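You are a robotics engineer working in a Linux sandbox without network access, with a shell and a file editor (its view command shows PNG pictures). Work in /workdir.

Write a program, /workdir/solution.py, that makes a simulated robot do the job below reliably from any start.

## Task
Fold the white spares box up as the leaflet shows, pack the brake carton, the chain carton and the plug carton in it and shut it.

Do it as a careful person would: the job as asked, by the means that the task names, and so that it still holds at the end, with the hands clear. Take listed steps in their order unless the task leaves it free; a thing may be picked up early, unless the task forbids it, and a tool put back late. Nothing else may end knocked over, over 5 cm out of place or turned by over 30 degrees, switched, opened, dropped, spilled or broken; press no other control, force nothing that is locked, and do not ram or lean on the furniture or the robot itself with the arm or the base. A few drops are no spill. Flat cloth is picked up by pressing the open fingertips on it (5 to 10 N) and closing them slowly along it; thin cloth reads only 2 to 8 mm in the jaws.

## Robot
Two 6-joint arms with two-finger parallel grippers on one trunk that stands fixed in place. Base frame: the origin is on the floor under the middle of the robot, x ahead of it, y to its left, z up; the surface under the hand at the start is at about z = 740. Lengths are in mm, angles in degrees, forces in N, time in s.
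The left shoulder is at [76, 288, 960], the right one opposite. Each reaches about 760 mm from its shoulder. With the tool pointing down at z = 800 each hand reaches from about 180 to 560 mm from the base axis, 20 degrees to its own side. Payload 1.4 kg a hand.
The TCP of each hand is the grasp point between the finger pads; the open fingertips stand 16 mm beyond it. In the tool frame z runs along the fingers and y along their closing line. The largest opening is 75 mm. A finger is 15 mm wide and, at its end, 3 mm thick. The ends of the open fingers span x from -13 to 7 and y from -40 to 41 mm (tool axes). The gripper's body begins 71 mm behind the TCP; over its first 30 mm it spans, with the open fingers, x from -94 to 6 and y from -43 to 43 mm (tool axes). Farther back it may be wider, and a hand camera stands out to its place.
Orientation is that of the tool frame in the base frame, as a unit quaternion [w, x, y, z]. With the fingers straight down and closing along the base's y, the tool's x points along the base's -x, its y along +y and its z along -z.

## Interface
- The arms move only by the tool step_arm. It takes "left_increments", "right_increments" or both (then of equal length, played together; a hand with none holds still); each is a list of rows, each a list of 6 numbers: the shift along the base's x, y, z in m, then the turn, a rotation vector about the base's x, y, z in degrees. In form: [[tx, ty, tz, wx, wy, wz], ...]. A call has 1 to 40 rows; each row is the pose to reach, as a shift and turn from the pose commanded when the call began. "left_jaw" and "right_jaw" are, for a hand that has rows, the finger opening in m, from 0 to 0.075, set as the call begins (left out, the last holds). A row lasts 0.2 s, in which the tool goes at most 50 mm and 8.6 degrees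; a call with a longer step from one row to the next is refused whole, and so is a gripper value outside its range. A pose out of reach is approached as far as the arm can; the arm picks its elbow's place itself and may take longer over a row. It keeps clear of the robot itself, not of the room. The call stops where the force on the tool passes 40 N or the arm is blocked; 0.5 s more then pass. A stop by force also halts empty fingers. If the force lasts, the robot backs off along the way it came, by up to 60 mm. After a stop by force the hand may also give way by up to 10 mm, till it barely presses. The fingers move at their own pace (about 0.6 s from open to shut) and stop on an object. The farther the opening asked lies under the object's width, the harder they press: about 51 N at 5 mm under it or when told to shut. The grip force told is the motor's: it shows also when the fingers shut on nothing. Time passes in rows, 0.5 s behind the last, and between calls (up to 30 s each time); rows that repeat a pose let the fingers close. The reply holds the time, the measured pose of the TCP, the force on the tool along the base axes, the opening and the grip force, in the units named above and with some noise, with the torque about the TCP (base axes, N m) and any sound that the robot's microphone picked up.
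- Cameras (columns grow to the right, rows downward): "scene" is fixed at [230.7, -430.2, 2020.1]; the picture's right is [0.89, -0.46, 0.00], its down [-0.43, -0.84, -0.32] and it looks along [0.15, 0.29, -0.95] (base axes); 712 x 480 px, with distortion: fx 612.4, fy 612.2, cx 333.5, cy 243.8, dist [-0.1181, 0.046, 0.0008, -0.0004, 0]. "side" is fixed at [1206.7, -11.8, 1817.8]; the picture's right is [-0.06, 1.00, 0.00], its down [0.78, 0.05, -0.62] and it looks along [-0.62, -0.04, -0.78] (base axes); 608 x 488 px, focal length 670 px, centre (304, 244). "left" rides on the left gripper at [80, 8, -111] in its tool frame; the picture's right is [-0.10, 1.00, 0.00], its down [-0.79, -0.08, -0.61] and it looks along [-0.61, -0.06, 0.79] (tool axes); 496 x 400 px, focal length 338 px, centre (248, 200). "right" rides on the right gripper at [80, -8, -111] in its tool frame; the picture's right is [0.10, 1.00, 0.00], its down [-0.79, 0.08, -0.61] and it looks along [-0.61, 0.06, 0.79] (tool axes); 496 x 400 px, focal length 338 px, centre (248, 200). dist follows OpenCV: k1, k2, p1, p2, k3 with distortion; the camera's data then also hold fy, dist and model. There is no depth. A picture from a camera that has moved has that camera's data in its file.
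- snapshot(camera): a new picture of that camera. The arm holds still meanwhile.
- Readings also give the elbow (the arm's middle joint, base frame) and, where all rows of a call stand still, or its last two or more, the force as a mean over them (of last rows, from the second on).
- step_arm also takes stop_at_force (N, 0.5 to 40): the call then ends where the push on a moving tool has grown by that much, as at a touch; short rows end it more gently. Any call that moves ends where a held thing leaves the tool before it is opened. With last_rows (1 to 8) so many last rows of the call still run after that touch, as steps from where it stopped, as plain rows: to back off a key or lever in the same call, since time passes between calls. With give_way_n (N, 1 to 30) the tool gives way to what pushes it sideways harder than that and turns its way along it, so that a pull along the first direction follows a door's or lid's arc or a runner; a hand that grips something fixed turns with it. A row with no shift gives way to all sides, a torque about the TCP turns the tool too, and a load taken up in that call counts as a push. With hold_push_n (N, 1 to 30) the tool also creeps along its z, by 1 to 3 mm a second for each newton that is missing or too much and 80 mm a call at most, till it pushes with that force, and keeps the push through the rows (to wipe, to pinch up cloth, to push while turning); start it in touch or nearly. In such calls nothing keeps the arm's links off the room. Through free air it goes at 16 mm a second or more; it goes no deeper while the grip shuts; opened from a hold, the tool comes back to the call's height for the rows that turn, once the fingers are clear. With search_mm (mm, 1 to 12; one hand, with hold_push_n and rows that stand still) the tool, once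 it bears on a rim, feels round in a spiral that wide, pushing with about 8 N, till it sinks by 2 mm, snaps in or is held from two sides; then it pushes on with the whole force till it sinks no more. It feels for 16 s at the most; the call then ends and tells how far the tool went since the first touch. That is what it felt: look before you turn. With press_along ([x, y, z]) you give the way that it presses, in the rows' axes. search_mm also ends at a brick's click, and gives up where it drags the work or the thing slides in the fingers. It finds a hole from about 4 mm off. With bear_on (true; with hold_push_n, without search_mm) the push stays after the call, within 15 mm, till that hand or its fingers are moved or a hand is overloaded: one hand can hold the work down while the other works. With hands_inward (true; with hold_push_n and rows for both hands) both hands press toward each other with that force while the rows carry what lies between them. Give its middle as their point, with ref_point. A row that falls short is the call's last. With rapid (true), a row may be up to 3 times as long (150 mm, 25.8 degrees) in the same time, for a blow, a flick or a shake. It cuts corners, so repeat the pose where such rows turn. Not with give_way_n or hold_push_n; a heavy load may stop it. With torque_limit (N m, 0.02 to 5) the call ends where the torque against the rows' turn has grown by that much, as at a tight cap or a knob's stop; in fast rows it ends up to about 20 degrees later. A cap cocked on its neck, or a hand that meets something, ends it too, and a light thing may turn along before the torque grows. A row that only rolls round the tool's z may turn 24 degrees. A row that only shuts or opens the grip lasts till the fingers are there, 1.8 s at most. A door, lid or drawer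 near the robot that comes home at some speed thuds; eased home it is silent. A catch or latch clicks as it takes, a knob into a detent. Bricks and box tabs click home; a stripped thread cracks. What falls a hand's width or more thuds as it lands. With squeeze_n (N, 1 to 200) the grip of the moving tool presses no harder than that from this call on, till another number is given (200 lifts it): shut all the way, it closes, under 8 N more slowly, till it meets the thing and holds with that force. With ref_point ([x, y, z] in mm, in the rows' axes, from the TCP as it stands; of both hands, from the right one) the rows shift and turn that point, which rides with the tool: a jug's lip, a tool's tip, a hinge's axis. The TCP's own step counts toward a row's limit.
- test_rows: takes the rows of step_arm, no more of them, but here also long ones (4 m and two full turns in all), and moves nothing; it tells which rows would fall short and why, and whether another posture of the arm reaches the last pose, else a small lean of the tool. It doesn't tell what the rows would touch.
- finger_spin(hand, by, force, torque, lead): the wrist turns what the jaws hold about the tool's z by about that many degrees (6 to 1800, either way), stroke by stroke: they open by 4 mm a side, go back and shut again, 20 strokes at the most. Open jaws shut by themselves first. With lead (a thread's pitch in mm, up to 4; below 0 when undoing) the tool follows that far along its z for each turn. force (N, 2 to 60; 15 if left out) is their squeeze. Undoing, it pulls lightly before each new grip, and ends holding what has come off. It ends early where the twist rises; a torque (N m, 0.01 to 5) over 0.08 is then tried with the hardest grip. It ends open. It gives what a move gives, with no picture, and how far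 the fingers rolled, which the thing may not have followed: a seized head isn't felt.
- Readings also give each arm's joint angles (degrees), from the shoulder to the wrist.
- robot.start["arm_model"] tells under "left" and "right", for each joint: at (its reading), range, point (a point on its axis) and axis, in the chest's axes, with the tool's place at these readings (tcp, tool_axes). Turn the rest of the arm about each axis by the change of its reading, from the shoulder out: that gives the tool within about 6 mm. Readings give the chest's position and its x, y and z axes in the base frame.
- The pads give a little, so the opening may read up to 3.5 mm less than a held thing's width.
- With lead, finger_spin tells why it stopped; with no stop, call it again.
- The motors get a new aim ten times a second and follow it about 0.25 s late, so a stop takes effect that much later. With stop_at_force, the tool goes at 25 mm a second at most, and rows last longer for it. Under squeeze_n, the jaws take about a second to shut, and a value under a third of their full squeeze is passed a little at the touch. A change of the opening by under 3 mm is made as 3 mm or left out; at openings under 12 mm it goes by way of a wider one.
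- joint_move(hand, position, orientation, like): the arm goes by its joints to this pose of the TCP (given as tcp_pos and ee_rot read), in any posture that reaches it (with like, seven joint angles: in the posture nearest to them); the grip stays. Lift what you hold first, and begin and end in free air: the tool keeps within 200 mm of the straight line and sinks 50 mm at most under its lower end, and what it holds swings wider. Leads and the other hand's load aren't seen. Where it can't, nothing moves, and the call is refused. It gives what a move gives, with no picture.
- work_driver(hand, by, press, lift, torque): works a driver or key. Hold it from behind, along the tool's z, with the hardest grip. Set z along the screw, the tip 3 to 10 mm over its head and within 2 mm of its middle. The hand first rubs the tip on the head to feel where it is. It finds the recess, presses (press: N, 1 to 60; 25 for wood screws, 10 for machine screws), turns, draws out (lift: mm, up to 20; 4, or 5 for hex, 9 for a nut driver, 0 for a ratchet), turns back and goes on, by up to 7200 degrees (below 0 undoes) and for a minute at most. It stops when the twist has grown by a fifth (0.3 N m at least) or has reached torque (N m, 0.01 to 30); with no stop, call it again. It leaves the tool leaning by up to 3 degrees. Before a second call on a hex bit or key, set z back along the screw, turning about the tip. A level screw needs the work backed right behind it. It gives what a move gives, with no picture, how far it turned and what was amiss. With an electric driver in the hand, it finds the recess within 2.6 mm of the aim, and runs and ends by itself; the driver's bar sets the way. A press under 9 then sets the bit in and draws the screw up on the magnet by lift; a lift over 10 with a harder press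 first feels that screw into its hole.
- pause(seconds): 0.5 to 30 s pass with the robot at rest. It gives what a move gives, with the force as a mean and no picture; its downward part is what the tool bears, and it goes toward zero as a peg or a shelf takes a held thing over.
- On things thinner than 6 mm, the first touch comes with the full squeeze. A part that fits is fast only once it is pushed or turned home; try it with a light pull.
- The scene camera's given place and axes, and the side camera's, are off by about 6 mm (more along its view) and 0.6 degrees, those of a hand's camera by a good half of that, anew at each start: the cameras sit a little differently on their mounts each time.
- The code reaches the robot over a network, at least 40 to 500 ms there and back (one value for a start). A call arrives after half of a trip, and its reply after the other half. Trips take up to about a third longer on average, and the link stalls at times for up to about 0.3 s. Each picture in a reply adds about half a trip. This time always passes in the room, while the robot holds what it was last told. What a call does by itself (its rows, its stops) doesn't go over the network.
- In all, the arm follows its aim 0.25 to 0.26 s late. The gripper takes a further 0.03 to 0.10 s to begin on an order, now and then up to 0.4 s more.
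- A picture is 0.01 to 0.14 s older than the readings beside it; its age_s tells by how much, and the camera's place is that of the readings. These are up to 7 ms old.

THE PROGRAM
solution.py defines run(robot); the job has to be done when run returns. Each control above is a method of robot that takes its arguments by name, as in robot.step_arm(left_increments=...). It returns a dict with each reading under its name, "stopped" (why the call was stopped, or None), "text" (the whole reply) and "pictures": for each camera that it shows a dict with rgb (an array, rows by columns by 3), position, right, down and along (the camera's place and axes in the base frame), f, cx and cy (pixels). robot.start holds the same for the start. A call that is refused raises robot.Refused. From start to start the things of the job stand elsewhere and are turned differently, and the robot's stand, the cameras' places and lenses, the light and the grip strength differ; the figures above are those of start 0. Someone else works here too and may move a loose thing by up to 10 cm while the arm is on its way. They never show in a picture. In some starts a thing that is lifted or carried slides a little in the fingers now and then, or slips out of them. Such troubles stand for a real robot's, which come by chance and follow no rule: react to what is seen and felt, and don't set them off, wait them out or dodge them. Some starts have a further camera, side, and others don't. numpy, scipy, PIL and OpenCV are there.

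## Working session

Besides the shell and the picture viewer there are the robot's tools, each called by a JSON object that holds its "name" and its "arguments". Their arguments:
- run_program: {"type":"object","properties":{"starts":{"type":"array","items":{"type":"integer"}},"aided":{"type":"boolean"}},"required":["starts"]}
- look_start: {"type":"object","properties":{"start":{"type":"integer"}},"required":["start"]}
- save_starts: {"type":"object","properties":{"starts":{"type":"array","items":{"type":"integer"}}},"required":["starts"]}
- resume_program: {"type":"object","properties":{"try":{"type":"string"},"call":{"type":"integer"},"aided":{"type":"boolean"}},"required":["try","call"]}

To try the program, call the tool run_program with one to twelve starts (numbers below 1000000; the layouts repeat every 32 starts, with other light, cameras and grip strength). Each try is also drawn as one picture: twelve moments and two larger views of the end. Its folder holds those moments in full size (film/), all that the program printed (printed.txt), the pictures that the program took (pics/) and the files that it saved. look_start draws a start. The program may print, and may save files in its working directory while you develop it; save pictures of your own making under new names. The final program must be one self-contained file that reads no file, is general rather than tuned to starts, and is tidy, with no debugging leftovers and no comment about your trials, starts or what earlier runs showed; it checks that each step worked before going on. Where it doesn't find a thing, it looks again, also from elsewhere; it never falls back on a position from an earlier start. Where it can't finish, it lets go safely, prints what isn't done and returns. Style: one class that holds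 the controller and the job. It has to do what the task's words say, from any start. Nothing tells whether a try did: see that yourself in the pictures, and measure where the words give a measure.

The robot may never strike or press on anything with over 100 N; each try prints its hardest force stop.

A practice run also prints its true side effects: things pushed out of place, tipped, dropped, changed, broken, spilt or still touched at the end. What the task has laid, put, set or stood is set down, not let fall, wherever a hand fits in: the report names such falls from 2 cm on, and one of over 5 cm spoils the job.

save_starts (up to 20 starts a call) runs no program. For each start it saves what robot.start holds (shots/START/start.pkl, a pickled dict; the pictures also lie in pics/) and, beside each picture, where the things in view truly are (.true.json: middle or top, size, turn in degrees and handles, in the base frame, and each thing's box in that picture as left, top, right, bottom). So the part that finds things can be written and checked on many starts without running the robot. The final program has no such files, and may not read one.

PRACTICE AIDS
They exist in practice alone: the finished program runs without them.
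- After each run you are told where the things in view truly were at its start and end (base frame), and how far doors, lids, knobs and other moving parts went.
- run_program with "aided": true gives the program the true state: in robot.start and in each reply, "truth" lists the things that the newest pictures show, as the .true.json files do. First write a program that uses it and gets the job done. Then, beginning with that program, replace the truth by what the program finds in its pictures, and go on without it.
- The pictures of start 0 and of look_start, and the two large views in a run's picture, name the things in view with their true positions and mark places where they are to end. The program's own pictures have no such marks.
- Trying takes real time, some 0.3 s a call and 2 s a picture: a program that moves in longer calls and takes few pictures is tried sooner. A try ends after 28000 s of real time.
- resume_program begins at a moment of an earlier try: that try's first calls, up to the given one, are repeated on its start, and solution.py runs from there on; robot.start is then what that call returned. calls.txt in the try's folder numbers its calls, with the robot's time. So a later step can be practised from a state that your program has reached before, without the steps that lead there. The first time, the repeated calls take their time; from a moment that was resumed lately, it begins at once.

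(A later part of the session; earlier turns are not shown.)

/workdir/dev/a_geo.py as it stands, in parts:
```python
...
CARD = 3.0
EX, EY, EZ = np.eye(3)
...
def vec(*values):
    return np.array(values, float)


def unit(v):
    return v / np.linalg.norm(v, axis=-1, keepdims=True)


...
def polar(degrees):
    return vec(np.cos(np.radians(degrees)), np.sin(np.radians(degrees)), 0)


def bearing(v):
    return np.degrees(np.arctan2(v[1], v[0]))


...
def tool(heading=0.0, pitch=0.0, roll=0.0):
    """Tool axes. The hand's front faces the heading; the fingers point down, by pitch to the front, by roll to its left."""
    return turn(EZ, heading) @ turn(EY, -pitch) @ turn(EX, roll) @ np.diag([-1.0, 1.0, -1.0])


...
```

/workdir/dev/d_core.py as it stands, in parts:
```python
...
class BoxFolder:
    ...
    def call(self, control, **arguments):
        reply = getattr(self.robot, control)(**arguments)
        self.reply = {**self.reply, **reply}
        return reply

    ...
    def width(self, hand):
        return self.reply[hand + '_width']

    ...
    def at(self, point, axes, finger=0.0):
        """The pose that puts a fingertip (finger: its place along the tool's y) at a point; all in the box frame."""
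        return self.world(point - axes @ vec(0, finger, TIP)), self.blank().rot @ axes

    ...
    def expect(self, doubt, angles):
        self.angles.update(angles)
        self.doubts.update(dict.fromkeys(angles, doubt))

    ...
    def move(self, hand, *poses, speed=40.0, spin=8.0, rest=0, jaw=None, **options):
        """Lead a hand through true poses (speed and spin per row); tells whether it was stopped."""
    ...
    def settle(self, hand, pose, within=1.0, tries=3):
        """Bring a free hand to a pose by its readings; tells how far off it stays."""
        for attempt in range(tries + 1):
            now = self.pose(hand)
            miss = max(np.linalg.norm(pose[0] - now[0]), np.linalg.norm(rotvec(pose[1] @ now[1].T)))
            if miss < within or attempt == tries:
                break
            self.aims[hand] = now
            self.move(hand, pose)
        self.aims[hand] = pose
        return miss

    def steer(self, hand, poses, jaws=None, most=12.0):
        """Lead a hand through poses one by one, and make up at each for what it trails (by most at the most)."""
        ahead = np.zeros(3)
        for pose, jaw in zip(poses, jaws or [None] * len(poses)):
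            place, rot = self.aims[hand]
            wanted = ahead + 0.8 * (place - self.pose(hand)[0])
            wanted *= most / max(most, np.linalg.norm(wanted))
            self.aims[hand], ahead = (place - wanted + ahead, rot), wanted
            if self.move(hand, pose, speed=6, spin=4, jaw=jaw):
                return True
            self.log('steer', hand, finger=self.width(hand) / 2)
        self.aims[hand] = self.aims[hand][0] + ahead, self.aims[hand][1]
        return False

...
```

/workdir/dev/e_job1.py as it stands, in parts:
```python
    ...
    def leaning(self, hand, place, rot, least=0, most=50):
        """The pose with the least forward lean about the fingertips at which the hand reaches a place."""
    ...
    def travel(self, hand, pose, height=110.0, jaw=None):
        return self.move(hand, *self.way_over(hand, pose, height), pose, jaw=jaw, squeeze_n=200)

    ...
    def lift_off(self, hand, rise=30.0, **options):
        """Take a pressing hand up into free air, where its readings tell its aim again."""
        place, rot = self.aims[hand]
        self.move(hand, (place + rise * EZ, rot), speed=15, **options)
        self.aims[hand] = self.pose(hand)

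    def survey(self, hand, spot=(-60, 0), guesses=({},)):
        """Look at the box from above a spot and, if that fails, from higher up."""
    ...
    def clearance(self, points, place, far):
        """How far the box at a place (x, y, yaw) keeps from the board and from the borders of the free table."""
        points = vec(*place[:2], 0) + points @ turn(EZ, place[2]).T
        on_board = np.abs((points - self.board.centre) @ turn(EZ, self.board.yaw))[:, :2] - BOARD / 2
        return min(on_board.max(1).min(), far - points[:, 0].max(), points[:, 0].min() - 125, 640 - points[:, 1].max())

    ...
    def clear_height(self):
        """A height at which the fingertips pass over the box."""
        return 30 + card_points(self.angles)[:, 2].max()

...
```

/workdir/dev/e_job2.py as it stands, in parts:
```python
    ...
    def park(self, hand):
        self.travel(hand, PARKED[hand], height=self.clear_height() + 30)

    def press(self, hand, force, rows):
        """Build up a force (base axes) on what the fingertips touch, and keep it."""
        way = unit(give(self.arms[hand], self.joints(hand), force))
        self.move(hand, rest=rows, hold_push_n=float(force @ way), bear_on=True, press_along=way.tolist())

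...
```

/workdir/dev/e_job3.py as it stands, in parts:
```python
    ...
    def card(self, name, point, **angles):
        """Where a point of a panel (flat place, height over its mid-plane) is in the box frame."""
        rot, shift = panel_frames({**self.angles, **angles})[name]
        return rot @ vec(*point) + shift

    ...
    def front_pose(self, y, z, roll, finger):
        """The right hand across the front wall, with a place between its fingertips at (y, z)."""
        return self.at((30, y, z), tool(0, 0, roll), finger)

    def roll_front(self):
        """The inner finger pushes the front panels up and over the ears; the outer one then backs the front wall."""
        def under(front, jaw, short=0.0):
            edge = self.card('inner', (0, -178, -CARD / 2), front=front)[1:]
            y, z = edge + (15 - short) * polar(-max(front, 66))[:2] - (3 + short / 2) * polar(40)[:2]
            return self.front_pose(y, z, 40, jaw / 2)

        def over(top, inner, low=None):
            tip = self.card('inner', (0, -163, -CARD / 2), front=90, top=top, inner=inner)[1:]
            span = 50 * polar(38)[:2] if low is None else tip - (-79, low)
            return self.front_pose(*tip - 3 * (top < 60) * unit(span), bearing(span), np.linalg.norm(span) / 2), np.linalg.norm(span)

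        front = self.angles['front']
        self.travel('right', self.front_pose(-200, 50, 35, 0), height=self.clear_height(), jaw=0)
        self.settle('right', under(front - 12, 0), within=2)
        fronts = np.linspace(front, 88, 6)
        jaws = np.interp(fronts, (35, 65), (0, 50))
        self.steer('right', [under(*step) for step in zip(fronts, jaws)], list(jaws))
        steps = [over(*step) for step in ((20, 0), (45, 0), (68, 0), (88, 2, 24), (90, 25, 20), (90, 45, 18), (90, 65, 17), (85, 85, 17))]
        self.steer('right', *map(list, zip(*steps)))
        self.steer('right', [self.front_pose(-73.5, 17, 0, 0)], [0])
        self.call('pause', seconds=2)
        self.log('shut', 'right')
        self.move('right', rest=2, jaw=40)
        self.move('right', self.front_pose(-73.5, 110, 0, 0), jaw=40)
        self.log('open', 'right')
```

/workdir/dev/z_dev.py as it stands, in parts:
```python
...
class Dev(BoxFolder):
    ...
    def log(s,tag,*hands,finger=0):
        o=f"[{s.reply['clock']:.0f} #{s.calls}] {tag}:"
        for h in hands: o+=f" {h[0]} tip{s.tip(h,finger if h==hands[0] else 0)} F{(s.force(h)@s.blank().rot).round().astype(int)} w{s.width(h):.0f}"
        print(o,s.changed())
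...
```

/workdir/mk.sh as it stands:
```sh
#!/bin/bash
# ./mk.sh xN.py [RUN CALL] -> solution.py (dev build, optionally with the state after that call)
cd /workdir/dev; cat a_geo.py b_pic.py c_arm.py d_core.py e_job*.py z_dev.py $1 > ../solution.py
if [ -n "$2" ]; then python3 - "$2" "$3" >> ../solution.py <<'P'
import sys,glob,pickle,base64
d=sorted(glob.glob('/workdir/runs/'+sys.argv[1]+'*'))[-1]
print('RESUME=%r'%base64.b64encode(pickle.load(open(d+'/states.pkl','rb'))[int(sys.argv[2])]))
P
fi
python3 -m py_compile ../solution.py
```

View /workdir/start0/pics/000_side.png

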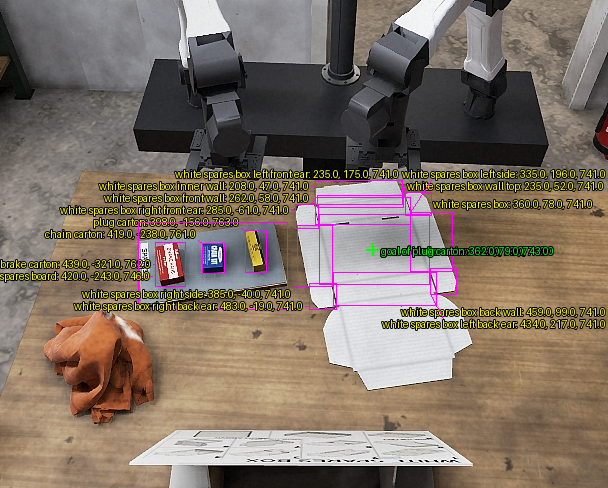

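```bash
cd /workdir
python3 - <<'P'
import re
p='dev/d_core.py'; s=open(p).read()
s=s.replace("""            self.aims[hand] = now
            self.move(hand, pose)
        self.aims[hand] = pose
        return miss""","""            self.aims[hand] = now
            if self.move(hand, pose):
                return miss
        self.aims[hand] = pose
        return miss""")
s=s.replace("""            if self.move(hand, pose, speed=6, spin=4, jaw=jaw):
                return True
""","""            if self.move(hand, pose, speed=6, spin=4, jaw=jaw):
                ahead = np.zeros(3)
                if self.move(hand, pose, speed=6, spin=4, jaw=jaw):
                    return True
""")
open(p,'w').write(s)
p='dev/e_job3.py'; s=open(p).read()
i=s.index("    def roll_front")
s=s[:i]+'''    def roll_front(self):
        """The inner finger pushes the front panels up and over the ears; the outer one then backs the front wall."""
        def under(front, jaw, roll):
            edge = self.card('inner', (0, -178, -CARD / 2), front=front)[1:]
            y, z = edge + 15 * polar(-max(front, 106 - roll))[:2] - 3 * polar(roll)[:2]
            return self.front_pose(y, z, roll, jaw / 2)

        def over(top, inner, low=None):
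            tip = self.card('inner', (0, -163, -CARD / 2), front=90, top=top, inner=inner)[1:]
            span = 50 * polar(38)[:2] if low is None else tip - (-79, low)
            return self.front_pose(*tip - 3 * (top < 60) * unit(span), bearing(span), np.linalg.norm(span) / 2), np.linalg.norm(span)

        front = self.angles['front']
        place, rot = under(front - 10, 0, 18)
        self.travel('right', (place + 30 * EZ, rot), height=self.clear_height(), jaw=0)
        self.settle('right', (place, rot), within=2)
        fronts = np.linspace(front, 88, 6)
        jaws, rolls = np.interp(fronts, (35, 65), (0, 50)), np.interp(fronts, (30, 70), (18, 38))
        self.steer('right', [under(*step) for step in zip(fronts, jaws, rolls)], list(jaws))
        steps = [over(*step) for step in ((20, 0), (45, 0), (68, 0), (88, 2, 24), (90, 25, 20), (90, 45, 18), (90, 65, 17), (85, 85, 17))]
        self.steer('right', *map(list, zip(*steps)))
        self.steer('right', [self.front_pose(-73.5, 17, 0, 0)], [0])
        self.call('pause', seconds=2)
        self.log('shut', 'right')
        self.move('right', rest=2, jaw=40)
        self.move('right', self.front_pose(-73.5, 110, 0, 0), jaw=40)
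        self.log('open', 'right')
'''
open(p,'w').write(s)
P
cat > dev/x2.py <<'E'
def job(s):
    s.verbose=True
    s.roll_front(); s.call('snapshot',camera='right')
E
./mk.sh x2.py 064 232; cat looks.py; sed -n 1,40p off.py
```

```text
import sys,glob,cv2,numpy as np
d=sorted(glob.glob('/workdir/runs/'+(sys.argv[1] if sys.argv[1]!='last' else '')+'*'))[-1]; sc=float(sys.argv[3]) if len(sys.argv)>3 else .6
ims=[]
for n in sys.argv[2].split(','):
    f=glob.glob(f'{d}/look{int(n):03d}.png') or glob.glob(f'{d}/pics/*{int(n):03d}*.png')
    im=cv2.resize(cv2.resize(cv2.imread(f[0]),(496,400)),None,fx=sc,fy=sc,interpolation=cv2.INTER_AREA);cv2.putText(im,n,(3,16),0,0.55,(0,255,255),2);ims.append(im)
c=min(len(ims),4)
while len(ims)%c: ims.append(0*ims[0])
cv2.imwrite('/tmp/a.png',np.vstack([np.hstack(ims[i:i+c]) for i in range(0,len(ims),c)]))
import pickle,sys,glob,numpy as np
sys.path.insert(0,'/workdir'); import solution as S
from solution import *
def load(run,call):
    d=sorted(glob.glob('/workdir/runs/'+run+'*'))[-1]
    s=S.Dev.__new__(S.Dev); s.__dict__.update(pickle.loads(pickle.load(open(d+'/states.pkl','rb'))[call])); s.hist={}
    s.allowed=lambda hand,poses: min(p[0][0] for p in poses)>(235 if hand=='left' else 200)
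    return s
def show(s,hand,pose):
    p,r=pose; b=s.blank(); rad=s.radial(hand,p)
    return f"{hand[0]} tip{((p+16*r[:,2]-b.origin)@b.rot).round()} lean {np.degrees(np.arccos(min(1,-r[2,2]))):.0f} to {wrap(bearing(r[:,2])-rad):.0f} twist {wrap(bearing(-r[:,0])-rad):.0f}"
exec(open('/workdir/dev/solver.py').read())
def balls(s,hand,poses): return np.vstack([arm_balls(s.arms[hand],p,inverse(s.arms[hand],p)[0]) for p in poses])
```

{"name": "resume_program", "arguments": {"try": "064_start4", "call": 232, "aided": true}}

```text
start 4: the program ran to its end; ended at 407 s after 25 calls; force stops 0; side effects: spares box is still touched; picture: runs/065_start4/film.png
truly, at the start (base frame, mm): white spares box middle [410.0, 186.0, 741.0], turned -98.0 degrees; brake carton middle [234.0, -101.0, 762.0], turned -72.0 degrees; white spares box inside top [412.0, 186.0, 743.0], turned -98.0 degrees; chain carton middle [316.0, -80.0, 761.0], turned -82.0 degrees; plug carton middle [399.0, -60.0, 763.0], turned -73.0 degrees; spares board middle [311.0, -82.0, 746.0], turned -76.0 degrees; white spares box front wall middle [310.0, 201.0, 741.0], turned to -0.0 degrees (shut 90.0, open 0.0); white spares box right front ear middle [291.0, 82.0, 741.0], turned to -0.0 degrees (shut 90.0, open 0.0); white spares box wall top middle [283.0, 205.0, 741.0], turned to -0.0 degrees (shut 90.0, open 0.0); white spares box inner wall middle [257.0, 208.0, 741.0], turned to -0.0 degrees (shut 90.0, open 0.0); white spares box right side middle [393.0, 67.0, 741.0], turned to 0.0 degrees (shut 90.0, open 0.0); white spares box left front ear middle [326.0, 320.0, 741.0], turned to -0.0 degrees (shut 90.0, open 0.0); white spares box left side middle [427.0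, 305.0, 741.0], turned to 0.0 degrees (shut 90.0, open 0.0); white spares box back wall middle [510.0, 171.0, 741.0], turned to -0.0 degrees (shut 90.0, open 0.0); white spares box right back ear middle [492.0, 52.0, 741.0], turned to 0.0 degrees (shut 90.0, open 0.0); white spares box left back ear middle [527.0, 291.0, 741.0], turned to 0.0 degrees (shut 90.0, open 0.0)
truly, at the end (base frame, mm): white spares box middle [383.0, 202.0, 741.0], turned -39.0 degrees; brake carton middle [234.0, -101.0, 762.0], turned -72.0 degrees; white spares box inside top [384.0, 203.0, 743.0], turned -39.0 degrees; chain carton middle [316.0, -81.0, 761.0], turned -82.0 degrees; plug carton middle [399.0, -60.0, 763.0], turned -73.0 degrees; white spares box back wall middle [446.0, 281.0, 742.0], turned to 0.3 degrees (shut 90.0, open 0.0); white spares box inner wall middle [329.0, 134.0, 801.0], turned to 34.9 degrees (shut 90.0, open 0.0); white spares box left side middle [307.0, 263.0, 766.0], turned to 89.0 degrees (shut 90.0, open 0.0); white spares box wall top middle [317.0, 119.0, 782.0], turned to 54.1 degrees (shut 90.0, open 0.0); white spares box left back ear middle [362.0, 345.0, 765.0], turned to -20.0 degrees (shut 90.0, open 0.0); white spares box right front ear middle [389.0, 101.0, 766.0], turned to 86.0 degrees (shut 90.0, open 0.0); white spares box front wall middle [326.0, 130.0, 760.0], turned to 51.2 degrees (shut 90.0, open 0.0); white spares box left front ear middle [283.0, 186.0, 766.0], turned to 86.5 degrees (shut 90.0, open 0.0); white spares box right side middle [459.0, 141.0, 766.0], turned to 88.4 degrees (shut 90.0, open 0.0); white spares box right back ear middle [527.0, 214.0, 765.0], turned to -17.7 degrees (shut 90.0, open 0.0);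 white spares box lid middle [506.0, 355.0, 742.0], turned to -0.3 degrees (shut 90.0, open 0.0)
truly, parts that move: white spares box front wall turns from 90 (shut) to 0 (open) degrees: -0 at the start, -0 to 90.9 on the way, 51.2 at the end; white spares box right front ear turns from 90 (shut) to 0 (open) degrees: -0 at the start, -0 to 97.1 on the way, 86 at the end; white spares box wall top turns from 90 (shut) to 0 (open) degrees: -0 at the start, -0 to 97.2 on the way, 54.1 at the end; white spares box inner wall turns from 90 (shut) to 0 (open) degrees: -0 at the start, -0 to 65.7 on the way, 34.9 at the end; white spares box right side turns from 90 (shut) to 0 (open) degrees: 0 at the start, 0 to 90 on the way, 88.4 at the end; white spares box left front ear turns from 90 (shut) to 0 (open) degrees: -0 at the start, -0 to 97.1 on the way, 86.5 at the end; white spares box left side turns from 90 (shut) to 0 (open) degrees: 0 at the start, 0 to 92 on the way, 89 at the end; white spares box back wall turns from 90 (shut) to 0 (open) degrees: -0 at the start, -0.1 to 0.3 on the way, 0.3 at the end
[383 #237] steer: r tip[  30.4 -168.4   31.6] F[ 0  0 -2] w0 
[385 #238] steer: r tip[  30.3 -157.4   48.8] F[ 0  3 -3] w10 fw=38 iw=1 rs=88 ls=87
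[386 #239] steer: r tip[  30.7 -142.    63.9] F[ 0  4 -2] w29 fw=47 wt=3 iw=3 rs=86 ls=86
[387 #240] steer: r tip[  29.5 -122.1   74.2] F[1 1 1] w49 fw=58 rfe=85 wt=5 iw=4 lfe=85
[388 #241] steer: r tip[ 30.5 -99.6  81.9] F[ 0 -7  1] w49 fw=73 rfe=87 rs=85 lfe=87 ls=85
[390 #242] steer: r tip[ 30.1 -84.2  84.5] F[ 0 -7  3] w49 fw=83 rfe=89 lfe=89
[391 #243] steer: r tip[ 29.6 -67.4  83.6] F[ 0 -9  2] w49 fw=91 rfe=90 wt=10 iw=8 lfe=90
[392 #244] steer: r tip[ 29.6 -53.9  76.7] F[ 0 -9  4] w49 rfe=92 wt=27 iw=13 lfe=92
[393 #245] steer: r tip[ 29.5 -42.4  64.2] F[  0 -10   5] w49 rfe=94 wt=52 lfe=94
[394 #246] steer: r tip[ 28.4 -36.3  54.4] F[  1 -13   8] w49 rfe=97 wt=66 iw=14 lfe=97
[395 #247] steer: r tip[ 28.1 -39.   42.8] F[  2 -11  11] w42 wt=66 iw=33 ls=86
   #248 stopped in row 2 (right hand): the held thing left the tool; the commanded pose is now the measured one
[398 #249] steer: r tip[ 28.2 -46.1  29.5] F[2 4 4] w33 rfe=94 wt=82 iw=47 rs=88 lfe=94 ls=88
   #250 stopped in row 2 (right hand): the held thing left the tool; the commanded pose is now the measured one
[400 #251] steer: r tip[ 28.3 -55.1  23.5] F[0 0 4] w24 fw=88 rfe=90 wt=97 iw=51 rs=90 lfe=90 ls=90
[401 #252] steer: r tip[ 29.  -61.2  21.6] F[ 0 -8  7] w18 wt=96 iw=63
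[402 #253] steer: r tip[ 28.7 -61.6  20.4] F[  0 -12   8] w17 
[404 #254] shut: r tip[ 28.7 -70.1  20.4] F[  0 -10   8] w17 wt=94 iw=66
[406 #256] open: r tip[ 28.3 -67.8 107.9] F[ 0 -8 -2] w40 fw=51 rfe=86 wt=54 iw=35 rs=88 lfe=86 ls=89
```

```bash
cd /workdir
cat > dev/x2.py <<'E'
def job(s):
    R='right'
    s.verbose=True
    def st(y1,z1,y2,z2,jaw=None):
        span=vec(y2-y1,z2-z1); w=np.linalg.norm(span)
        return s.front_pose(y1,z1,bearing(span),-w/2), (w if jaw is None else jaw)
    s.steer(R,*map(list,zip(st(-80,16,-48,17),st(-80,10,-46,11),st(-80,7,-50,7))))
    s.move(R,rest=2,jaw=0); s.log('squeeze',R)
    s.move(R,s.front_pose(-70,7,0,0),rest=3,jaw=0); s.log('squeeze',R)
    s.call('pause',seconds=4); s.log('wait',R)
    for roll in (8,0,12,0):
        if s.width(R)<10: break
        s.move(R,s.front_pose(-70,7+roll/4,roll,0),rest=2,jaw=0); s.log(f'roll {roll}',R)
    s.call('snapshot',camera='left')
    s.move(R,rest=2,jaw=40); s.log('open',R)
E
./mk.sh x2.py 065 251
```

```text
(no output)
```

{"name": "resume_program", "arguments": {"try": "065_start4", "call": 251, "aided": true}}

```text
start 4: the program ran to its end; ended at 412 s after 8 calls; force stops 0; side effects: spares box is still touched; spares box inner is still touched; picture: runs/066_start4/film.png
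truly, at the start (base frame, mm): white spares box middle [410.0, 186.0, 741.0], turned -98.0 degrees; brake carton middle [234.0, -101.0, 762.0], turned -72.0 degrees; white spares box inside top [412.0, 186.0, 743.0], turned -98.0 degrees; chain carton middle [316.0, -80.0, 761.0], turned -82.0 degrees; plug carton middle [399.0, -60.0, 763.0], turned -73.0 degrees; spares board middle [311.0, -82.0, 746.0], turned -76.0 degrees; white spares box front wall middle [310.0, 201.0, 741.0], turned to -0.0 degrees (shut 90.0, open 0.0); white spares box right front ear middle [291.0, 82.0, 741.0], turned to -0.0 degrees (shut 90.0, open 0.0); white spares box wall top middle [283.0, 205.0, 741.0], turned to -0.0 degrees (shut 90.0, open 0.0); white spares box inner wall middle [257.0, 208.0, 741.0], turned to -0.0 degrees (shut 90.0, open 0.0); white spares box right side middle [393.0, 67.0, 741.0], turned to 0.0 degrees (shut 90.0, open 0.0); white spares box left front ear middle [326.0, 320.0, 741.0], turned to -0.0 degrees (shut 90.0, open 0.0); white spares box left side middle [427.0, 305.0, 741.0], turned to 0.0 degrees (shut 90.0, open 0.0); white spares box back wall middle [510.0, 171.0, 741.0], turned to -0.0 degrees (shut 90.0, open 0.0); white spares box right back ear middle [492.0, 52.0, 741.0], turned to 0.0 degrees (shut 90.0, open 0.0); white spares box left back ear middle [527.0, 291.0, 741.0], turned to 0.0 degrees (shut 90.0, open 0.0)
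truly, at the end (base frame, mm): white spares box middle [383.0, 202.0, 741.0], turned -39.0 degrees; brake carton middle [234.0, -101.0, 762.0], turned -72.0 degrees; white spares box inside top [384.0, 203.0, 743.0], turned -39.0 degrees; chain carton middle [316.0, -81.0, 761.0], turned -82.0 degrees; plug carton middle [399.0, -60.0, 763.0], turned -73.0 degrees; white spares box front wall middle [335.0, 141.0, 766.0], turned to 87.3 degrees (shut 90.0, open 0.0); white spares box inner wall middle [345.0, 154.0, 771.0], turned to 85.1 degrees (shut 90.0, open 0.0); white spares box right front ear middle [390.0, 103.0, 766.0], turned to 89.5 degrees (shut 90.0, open 0.0); white spares box wall top middle [336.0, 143.0, 791.0], turned to 68.7 degrees (shut 90.0, open 0.0); white spares box back wall middle [446.0, 281.0, 741.0], turned to 0.2 degrees (shut 90.0, open 0.0); white spares box left side middle [308.0, 262.0, 766.0], turned to 89.9 degrees (shut 90.0, open 0.0); white spares box left back ear middle [362.0, 345.0, 765.0], turned to -20.0 degrees (shut 90.0, open 0.0); white spares box right side middle [459.0, 142.0, 766.0], turned to 89.9 degrees (shut 90.0, open 0.0); white spares box right back ear middle [527.0, 214.0, 765.0], turned to -17.7 degrees (shut 90.0, open 0.0); white spares box lid middle [505.0, 356.0, 742.0], turned to -0.1 degrees (shut 90.0, open 0.0); white spares box left lid wing middle [421.0, 427.0, 742.0], turned to 0.3 degrees (shut 90.0, open 0.0)
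truly, parts that move: white spares box front wall turns from 90 (shut) to 0 (open) degrees: -0 at the start, -0 to 90.9 on the way, 87.3 at the end; white spares box right front ear turns from 90 (shut) to 0 (open) degrees: -0 at the start, -0 to 97.1 on the way, 89.5 at the end; white spares box wall top turns from 90 (shut) to 0 (open) degrees: -0 at the start, -0 to 97.2 on the way, 68.7 at the end; white spares box inner wall turns from 90 (shut) to 0 (open) degrees: -0 at the start, -0 to 110.5 on the way, 85.1 at the end; white spares box right side turns from 90 (shut) to 0 (open) degrees: 0 at the start, 0 to 90 on the way, 89.9 at the end; white spares box left front ear turns from 90 (shut) to 0 (open) degrees: -0 at the start, -0 to 97.1 on the way, 89.5 at the end; white spares box left side turns from 90 (shut) to 0 (open) degrees: 0 at the start, 0 to 90 on the way, 89.9 at the end; white spares box back wall turns from 90 (shut) to 0 (open) degrees: -0 at the start, -0 to 0.2 on the way, 0.2 at the end
[401 #252] steer: r tip[ 29.5 -46.2  17.4] F[  0 -10   3] w32 fw=90 iw=45
[402 #253] steer: r tip[ 30.  -46.1  13.7] F[-1 -1  6] w32 fw=88 iw=48
[404 #254] steer: r tip[ 28.9 -50.2   5.1] F[ 0 -9  4] w28 iw=58
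[405 #255] squeeze: r tip[ 28.4 -72.9   5.2] F[2 9 5] w8 fw=90 wt=70 iw=110
[406 #256] squeeze: r tip[ 28.8 -73.    5.6] F[0 7 4] w8 
[411 #257] wait: r tip[ 28.6 -73.2   5.7] F[0 6 3] w8 
[412 #259] open: r tip[ 30.1 -67.8   2.6] F[ 0  8 -1] w40 fw=87 wt=69 iw=85
```

```bash
cd /workdir
cat > dev/x2.py <<'E'
def job(s):
    R='right'
    s.verbose=True
    for f in (30,20,14,10,7,4):
        s.move(R,rest=3,jaw=0,squeeze_n=f); s.log(f'squeeze {f} {s.reply["right_gripper_force"]} {s.width(R)}',R)
    s.call('snapshot',camera='left')
    s.move(R,rest=2,jaw=20,squeeze_n=200); s.log('open',R)
    s.move(R,s.front_pose(-73,100,0,0)); s.log('up',R)
E
./mk.sh x2.py 066 255
```

```text
(no output)
```

{"name": "resume_program", "arguments": {"try": "066_start4", "call": 255, "aided": true}}

```text
start 4: the program ran to its end; ended at 415 s after 9 calls; force stops 0; side effects: spares box is still touched; picture: runs/067_start4/film.png
truly, at the start (base frame, mm): white spares box middle [410.0, 186.0, 741.0], turned -98.0 degrees; brake carton middle [234.0, -101.0, 762.0], turned -72.0 degrees; white spares box inside top [412.0, 186.0, 743.0], turned -98.0 degrees; chain carton middle [316.0, -80.0, 761.0], turned -82.0 degrees; plug carton middle [399.0, -60.0, 763.0], turned -73.0 degrees; spares board middle [311.0, -82.0, 746.0], turned -76.0 degrees; white spares box front wall middle [310.0, 201.0, 741.0], turned to -0.0 degrees (shut 90.0, open 0.0); white spares box right front ear middle [291.0, 82.0, 741.0], turned to -0.0 degrees (shut 90.0, open 0.0); white spares box wall top middle [283.0, 205.0, 741.0], turned to -0.0 degrees (shut 90.0, open 0.0); white spares box inner wall middle [257.0, 208.0, 741.0], turned to -0.0 degrees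 (shut 90.0, open 0.0); white spares box right side middle [393.0, 67.0, 741.0], turned to 0.0 degrees (shut 90.0, open 0.0); white spares box left front ear middle [326.0, 320.0, 741.0], turned to -0.0 degrees (shut 90.0, open 0.0); white spares box left side middle [427.0, 305.0, 741.0], turned to 0.0 degrees (shut 90.0, open 0.0); white spares box back wall middle [510.0, 171.0, 741.0], turned to -0.0 degrees (shut 90.0, open 0.0); white spares box right back ear middle [492.0, 52.0, 741.0], turned to 0.0 degrees (shut 90.0, open 0.0); white spares box left back ear middle [527.0, 291.0, 741.0], turned to 0.0 degrees (shut 90.0, open 0.0)
truly, at the end (base frame, mm): white spares box middle [383.0, 202.0, 741.0], turned -39.0 degrees; brake carton middle [234.0, -101.0, 762.0], turned -72.0 degrees; white spares box inside top [384.0, 203.0, 743.0], turned -39.0 degrees; chain carton middle [316.0, -81.0, 761.0], turned -82.0 degrees; plug carton middle [399.0, -60.0, 763.0], turned -73.0 degrees; white spares box back wall middle [446.0, 281.0, 741.0], turned to 0.2 degrees (shut 90.0, open 0.0); white spares box wall top middle [337.0, 145.0, 790.0], turned to 76.9 degrees (shut 90.0, open 0.0); white spares box left side middle [308.0, 262.0, 766.0], turned to 90.0 degrees (shut 90.0, open 0.0); white spares box inner wall middle [340.0, 148.0, 767.0], turned to 102.1 degrees (shut 90.0, open 0.0); white spares box front wall middle [335.0, 142.0, 766.0], turned to 89.6 degrees (shut 90.0, open 0.0); white spares box left back ear middle [362.0, 345.0, 765.0], turned to -20.0 degrees (shut 90.0, open 0.0); white spares box right side middle [459.0, 142.0, 766.0], turned to 89.9 degrees (shut 90.0, open 0.0); white spares box right back ear middle [527.0, 214.0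, 765.0], turned to -17.7 degrees (shut 90.0, open 0.0); white spares box lid middle [505.0, 356.0, 742.0], turned to -0.1 degrees (shut 90.0, open 0.0); white spares box left lid wing middle [421.0, 427.0, 742.0], turned to 0.3 degrees (shut 90.0, open 0.0); white spares box right lid wing middle [594.0, 289.0, 742.0], turned to 0.5 degrees (shut 90.0, open 0.0)
truly, parts that move: white spares box front wall turns from 90 (shut) to 0 (open) degrees: -0 at the start, -0 to 90.2 on the way, 89.6 at the end; white spares box right front ear turns from 90 (shut) to 0 (open) degrees: -0 at the start, -0 to -0 on the way, -0 at the end; white spares box wall top turns from 90 (shut) to 0 (open) degrees: -0 at the start, -0 to 97.2 on the way, 76.9 at the end; white spares box inner wall turns from 90 (shut) to 0 (open) degrees: -0 at the start, -0 to 110.1 on the way, 102.1 at the end; white spares box right side turns from 90 (shut) to 0 (open) degrees: 0 at the start, 0 to 90 on the way, 89.9 at the end; white spares box left front ear turns from 90 (shut) to 0 (open) degrees: -0 at the start, -0 to -0 on the way, -0 at the end; white spares box left side turns from 90 (shut) to 0 (open) degrees: 0 at the start, 0 to 90 on the way, 90 at the end; white spares box back wall turns from 90 (shut) to 0 (open) degrees: -0 at the start, -0 to 0.2 on the way, 0.2 at the end
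[406 #256] squeeze 30 33.1 8.4: r tip[ 28.5 -73.1   5. ] F[1 6 7] w8 
[407 #257] squeeze 20 22.6 8.8: r tip[ 28.8 -73.1   4.8] F[ 1 -8  6] w9 
[409 #258] squeeze 14 16.3 8.8: r tip[ 28.3 -73.1   5.1] F[1 5 6] w9 
[410 #259] squeeze 10 11.7 9.2: r tip[ 28.9 -73.1   4.9] F[ 0 -7  6] w9 
[411 #260] squeeze 7 7.0 9.2: r tip[ 28.3 -73.2   4.7] F[0 5 6] w9 wt=76 iw=104
[412 #261] squeeze 4 6.7 9.2: r tip[ 28.3 -73.2   4.6] F[1 4 5] w9 
[413 #263] open: r tip[ 30.6 -68.4   1.5] F[0 1 2] w20 iw=102
[414 #264] up: r tip[ 31.6 -73.8  89.5] F[  0 -10  -2] w20
```

```bash
cd /workdir
cat > dev/x2.py <<'E'
def job(s):
    R='right'
    s.verbose=True
    s.expect(2,{'front':90,'top':80,'inner':100,'left front ear':90,'right front ear':90})
    s.survey(R,(20,-90))
    s.lift_off('left',35); s.park('left')
    def top(z): return s.leaning(R,*s.at(vec(0,-70,z),tool(90)),10)
    s.travel(R,top(70),height=80,jaw=70); s.settle(R,top(70)); s.log('over',R)
    s.move(R,top(40),speed=4,stop_at_force=6); s.log('touch',R)
    for f in (10,20,30):
        s.press(R,-f*EZ,8); s.log(f'press {f}',R)
    s.lift_off(R,40); s.log('off',R)
    s.survey(R,(0,-40)); s.call('snapshot',camera='side')
E
./mk.sh x2.py 067 264
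```

```text
(no output)
```

{"name": "resume_program", "arguments": {"try": "067_start4", "call": 264, "aided": true}}

```text
start 4: the program ran to its end; ended at 438 s after 16 calls; force stops 0; side effects: none; picture: runs/068_start4/film.png
truly, at the start (base frame, mm): white spares box middle [410.0, 186.0, 741.0], turned -98.0 degrees; brake carton middle [234.0, -101.0, 762.0], turned -72.0 degrees; white spares box inside top [412.0, 186.0, 743.0], turned -98.0 degrees; chain carton middle [316.0, -80.0, 761.0], turned -82.0 degrees; plug carton middle [399.0, -60.0, 763.0], turned -73.0 degrees; spares board middle [311.0, -82.0, 746.0], turned -76.0 degrees; white spares box front wall middle [310.0, 201.0, 741.0], turned to -0.0 degrees (shut 90.0, open 0.0); white spares box right front ear middle [291.0, 82.0, 741.0], turned to -0.0 degrees (shut 90.0, open 0.0); white spares box wall top middle [283.0, 205.0, 741.0], turned to -0.0 degrees (shut 90.0, open 0.0); white spares box inner wall middle [257.0, 208.0, 741.0], turned to -0.0 degrees (shut 90.0, open 0.0); white spares box right side middle [393.0, 67.0, 741.0], turned to 0.0 degrees (shut 90.0, open 0.0); white spares box left front ear middle [326.0, 320.0, 741.0], turned to -0.0 degrees (shut 90.0, open 0.0); white spares box left side middle [427.0, 305.0, 741.0], turned to 0.0 degrees (shut 90.0, open 0.0); white spares box back wall middle [510.0, 171.0, 741.0], turned to -0.0 degrees (shut 90.0, open 0.0); white spares box right back ear middle [492.0, 52.0, 741.0], turned to 0.0 degrees (shut 90.0, open 0.0); white spares box left back ear middle [527.0, 291.0, 741.0], turned to 0.0 degrees (shut 90.0, open 0.0)
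truly, at the end (base frame, mm): white spares box middle [387.0, 204.0, 741.0], turned -39.0 degrees; brake carton middle [234.0, -101.0, 762.0], turned -72.0 degrees; white spares box inside top [388.0, 205.0, 743.0], turned -39.0 degrees; chain carton middle [316.0, -81.0, 761.0], turned -82.0 degrees; plug carton middle [399.0, -60.0, 763.0], turned -73.0 degrees; white spares box wall top middle [341.0, 147.0, 790.0], turned to 77.1 degrees (shut 90.0, open 0.0); white spares box inner wall middle [343.0, 150.0, 767.0], turned to 101.8 degrees (shut 90.0, open 0.0); white spares box front wall middle [339.0, 144.0, 766.0], turned to 89.6 degrees (shut 90.0, open 0.0); white spares box right side middle [462.0, 144.0, 766.0], turned to 89.9 degrees (shut 90.0, open 0.0); white spares box left side middle [311.0, 264.0, 766.0], turned to 90.0 degrees (shut 90.0, open 0.0); white spares box back wall middle [450.0, 283.0, 742.0], turned to 0.0 degrees (shut 90.0, open 0.0); white spares box right back ear middle [530.0, 216.0, 765.0], turned to -17.7 degrees (shut 90.0, open 0.0); white spares box left back ear middle [366.0, 347.0, 765.0], turned to -20.0 degrees (shut 90.0, open 0.0); spares board middle [311.0, -82.0, 746.0], turned -76.0 degrees; white spares box lid middle [509.0, 357.0, 742.0], turned to -0.0 degrees (shut 90.0, open 0.0); white spares box left lid wing middle [425.0, 429.0, 742.0], turned to 0.3 degrees (shut 90.0, open 0.0)
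truly, parts that move: white spares box front wall turns from 90 (shut) to 0 (open) degrees: -0 at the start, -0 to 90.2 on the way, 89.6 at the end; white spares box right front ear turns from 90 (shut) to 0 (open) degrees: -0 at the start, -0 to -0 on the way, -0 at the end; white spares box wall top turns from 90 (shut) to 0 (open) degrees: -0 at the start, -0 to 97.2 on the way, 77.1 at the end; white spares box inner wall turns from 90 (shut) to 0 (open) degrees: -0 at the start, -0 to 110.1 on the way, 101.8 at the end; white spares box right side turns from 90 (shut) to 0 (open) degrees: 0 at the start, 0 to 90 on the way, 89.9 at the end; white spares box left front ear turns from 90 (shut) to 0 (open) degrees: -0 at the start, -0 to -0 on the way, -0 at the end; white spares box left side turns from 90 (shut) to 0 (open) degrees: 0 at the start, 0 to 90 on the way, 90 at the end; white spares box back wall turns from 90 (shut) to 0 (open) degrees: -0 at the start, -0 to 0.2 on the way, 0 at the end
   #266 look r 43/0.61 moved[-1.3  0.1  0.4] 
[427 #272] over: r tip[  0.1 -73.   66.8] F[-1  8  0] w70  box(387, 204, -39, 0)
   #273 stopped in row 2 (right hand): touch
[428 #273] touch: r tip[  0.2 -71.9  67.1] F[-1  4  1] w70 
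[430 #274] press 10: r tip[  4.  -89.   45.4] F[-1  7 -1] w70 
[432 #275] press 20: r tip[  11.8 -121.1    8.7] F[-1  7 -1] w70 
[434 #276] press 30: r tip[  15.1 -134.2   -3.6] F[-4 -2 26] w70 
[435 #277] off: r tip[  17.6 -152.1   19.7] F[-1  0 -4] w70 
   #279 look r 108/0.93 moved[ 0.6  0.3 -0.2]
```

```bash
cd /workdir && cat > dev/x2.py <<'E'
def job(s):
    R='right'
    s.verbose=True
    def top(z): return s.leaning(R,*s.at(vec(0,-70.5,z),tool(90)),10)
    s.steer(R,[top(62),top(57),top(53),top(49)],most=6); s.log('touch',R)
    for f in (12,22,32):
        s.press(R,-f*EZ,8); s.log(f'press {f}',R)
    s.lift_off(R,40); s.log('off',R)
    s.survey(R,(0,-40)); s.call('snapshot',camera='side'); s.log('end')
E
./mk.sh x2.py 068 272
```

```text
(no output)
```

{"name": "resume_program", "arguments": {"try": "068_start4", "call": 272, "aided": true}}

```text
start 4: the program ran to its end; ended at 440 s after 11 calls; force stops 0; side effects: none; picture: runs/069_start4/film.png
truly, at the start (base frame, mm): white spares box middle [410.0, 186.0, 741.0], turned -98.0 degrees; brake carton middle [234.0, -101.0, 762.0], turned -72.0 degrees; white spares box inside top [412.0, 186.0, 743.0], turned -98.0 degrees; chain carton middle [316.0, -80.0, 761.0], turned -82.0 degrees; plug carton middle [399.0, -60.0, 763.0], turned -73.0 degrees; spares board middle [311.0, -82.0, 746.0], turned -76.0 degrees; white spares box front wall middle [310.0, 201.0, 741.0], turned to -0.0 degrees (shut 90.0, open 0.0); white spares box right front ear middle [291.0, 82.0, 741.0], turned to -0.0 degrees (shut 90.0, open 0.0); white spares box wall top middle [283.0, 205.0, 741.0], turned to -0.0 degrees (shut 90.0, open 0.0); white spares box inner wall middle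 [257.0, 208.0, 741.0], turned to -0.0 degrees (shut 90.0, open 0.0); white spares box right side middle [393.0, 67.0, 741.0], turned to 0.0 degrees (shut 90.0, open 0.0); white spares box left front ear middle [326.0, 320.0, 741.0], turned to -0.0 degrees (shut 90.0, open 0.0); white spares box left side middle [427.0, 305.0, 741.0], turned to 0.0 degrees (shut 90.0, open 0.0); white spares box back wall middle [510.0, 171.0, 741.0], turned to -0.0 degrees (shut 90.0, open 0.0); white spares box right back ear middle [492.0, 52.0, 741.0], turned to 0.0 degrees (shut 90.0, open 0.0); white spares box left back ear middle [527.0, 291.0, 741.0], turned to 0.0 degrees (shut 90.0, open 0.0)
truly, at the end (base frame, mm): white spares box middle [384.0, 195.0, 742.0], turned -39.0 degrees; brake carton middle [234.0, -101.0, 762.0], turned -72.0 degrees; white spares box inside top [385.0, 197.0, 743.0], turned -39.0 degrees; chain carton middle [316.0, -81.0, 761.0], turned -82.0 degrees; plug carton middle [399.0, -60.0, 763.0], turned -73.0 degrees; white spares box wall top middle [338.0, 138.0, 790.0], turned to 80.6 degrees (shut 90.0, open 0.0); white spares box inner wall middle [340.0, 141.0, 767.0], turned to 98.4 degrees (shut 90.0, open 0.0); white spares box front wall middle [336.0, 135.0, 766.0], turned to 89.5 degrees (shut 90.0, open 0.0); white spares box left side middle [309.0, 256.0, 766.0], turned to 89.9 degrees (shut 90.0, open 0.0); white spares box right side middle [459.0, 135.0, 766.0], turned to 89.9 degrees (shut 90.0, open 0.0); white spares box back wall middle [447.0, 274.0, 742.0], turned to -0.1 degrees (shut 90.0, open 0.0); white spares box left back ear middle [364.0, 338.0, 766.0], turned to -19.9 degrees (shut 90.0, open 0.0); white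 spares box right back ear middle [528.0, 207.0, 766.0], turned to -17.7 degrees (shut 90.0, open 0.0); white spares box lid middle [507.0, 348.0, 742.0], turned to 0.1 degrees (shut 90.0, open 0.0); spares board middle [311.0, -82.0, 746.0], turned -76.0 degrees; white spares box left lid wing middle [423.0, 420.0, 742.0], turned to 0.3 degrees (shut 90.0, open 0.0)
truly, parts that move: white spares box front wall turns from 90 (shut) to 0 (open) degrees: -0 at the start, -0 to 90.5 on the way, 89.5 at the end; white spares box right front ear turns from 90 (shut) to 0 (open) degrees: -0 at the start, -0 to -0 on the way, -0 at the end; white spares box wall top turns from 90 (shut) to 0 (open) degrees: -0 at the start, -0 to 80.6 on the way, 80.6 at the end; white spares box inner wall turns from 90 (shut) to 0 (open) degrees: -0 at the start, -0 to 102.1 on the way, 98.4 at the end; white spares box right side turns from 90 (shut) to 0 (open) degrees: 0 at the start, 0 to 89.9 on the way, 89.9 at the end; white spares box left front ear turns from 90 (shut) to 0 (open) degrees: -0 at the start, -0 to -0 on the way, -0 at the end; white spares box left side turns from 90 (shut) to 0 (open) degrees: 0 at the start, 0 to 90 on the way, 89.9 at the end; white spares box back wall turns from 90 (shut) to 0 (open) degrees: -0 at the start, -0.1 to 0.2 on the way, -0.1 at the end
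[428 #273] steer: r tip[-36.  -69.6  60.1] F[ 0  2 -2] w70 
[428 #274] steer: r tip[-34.8 -72.5  57.2] F[-2 11 -1] w70 
[429 #275] steer: r tip[-35.4 -68.7  56.5] F[0 0 1] w70 
[430 #276] steer: r tip[-34.7 -69.9  51. ] F[-2 11  4] w70 wt=80 iw=99
[430 #276] touch: r tip[  0.3 -70.2  50.4] F[-2 11  4] w70 
   #277 heard: click, click
[432 #277] press 12: r tip[  2.  -71.5  47.4] F[-2  4 14] w70 
[434 #278] press 22: r tip[  2.3 -72.7  44.8] F[-3  1 22] w70 
[436 #279] press 32: r tip[  3.6 -76.   37.3] F[-5  0 29] w70 
[438 #280] off: r tip[  7.1 -94.6  54.6] F[ 0 -4 -1] w70  box(384, 195, -39, 0)
   #282 look r 107/0.89 moved[ 0.4 -1.4 -0.4] ls=90±3(90)
[440 #283] end:
```

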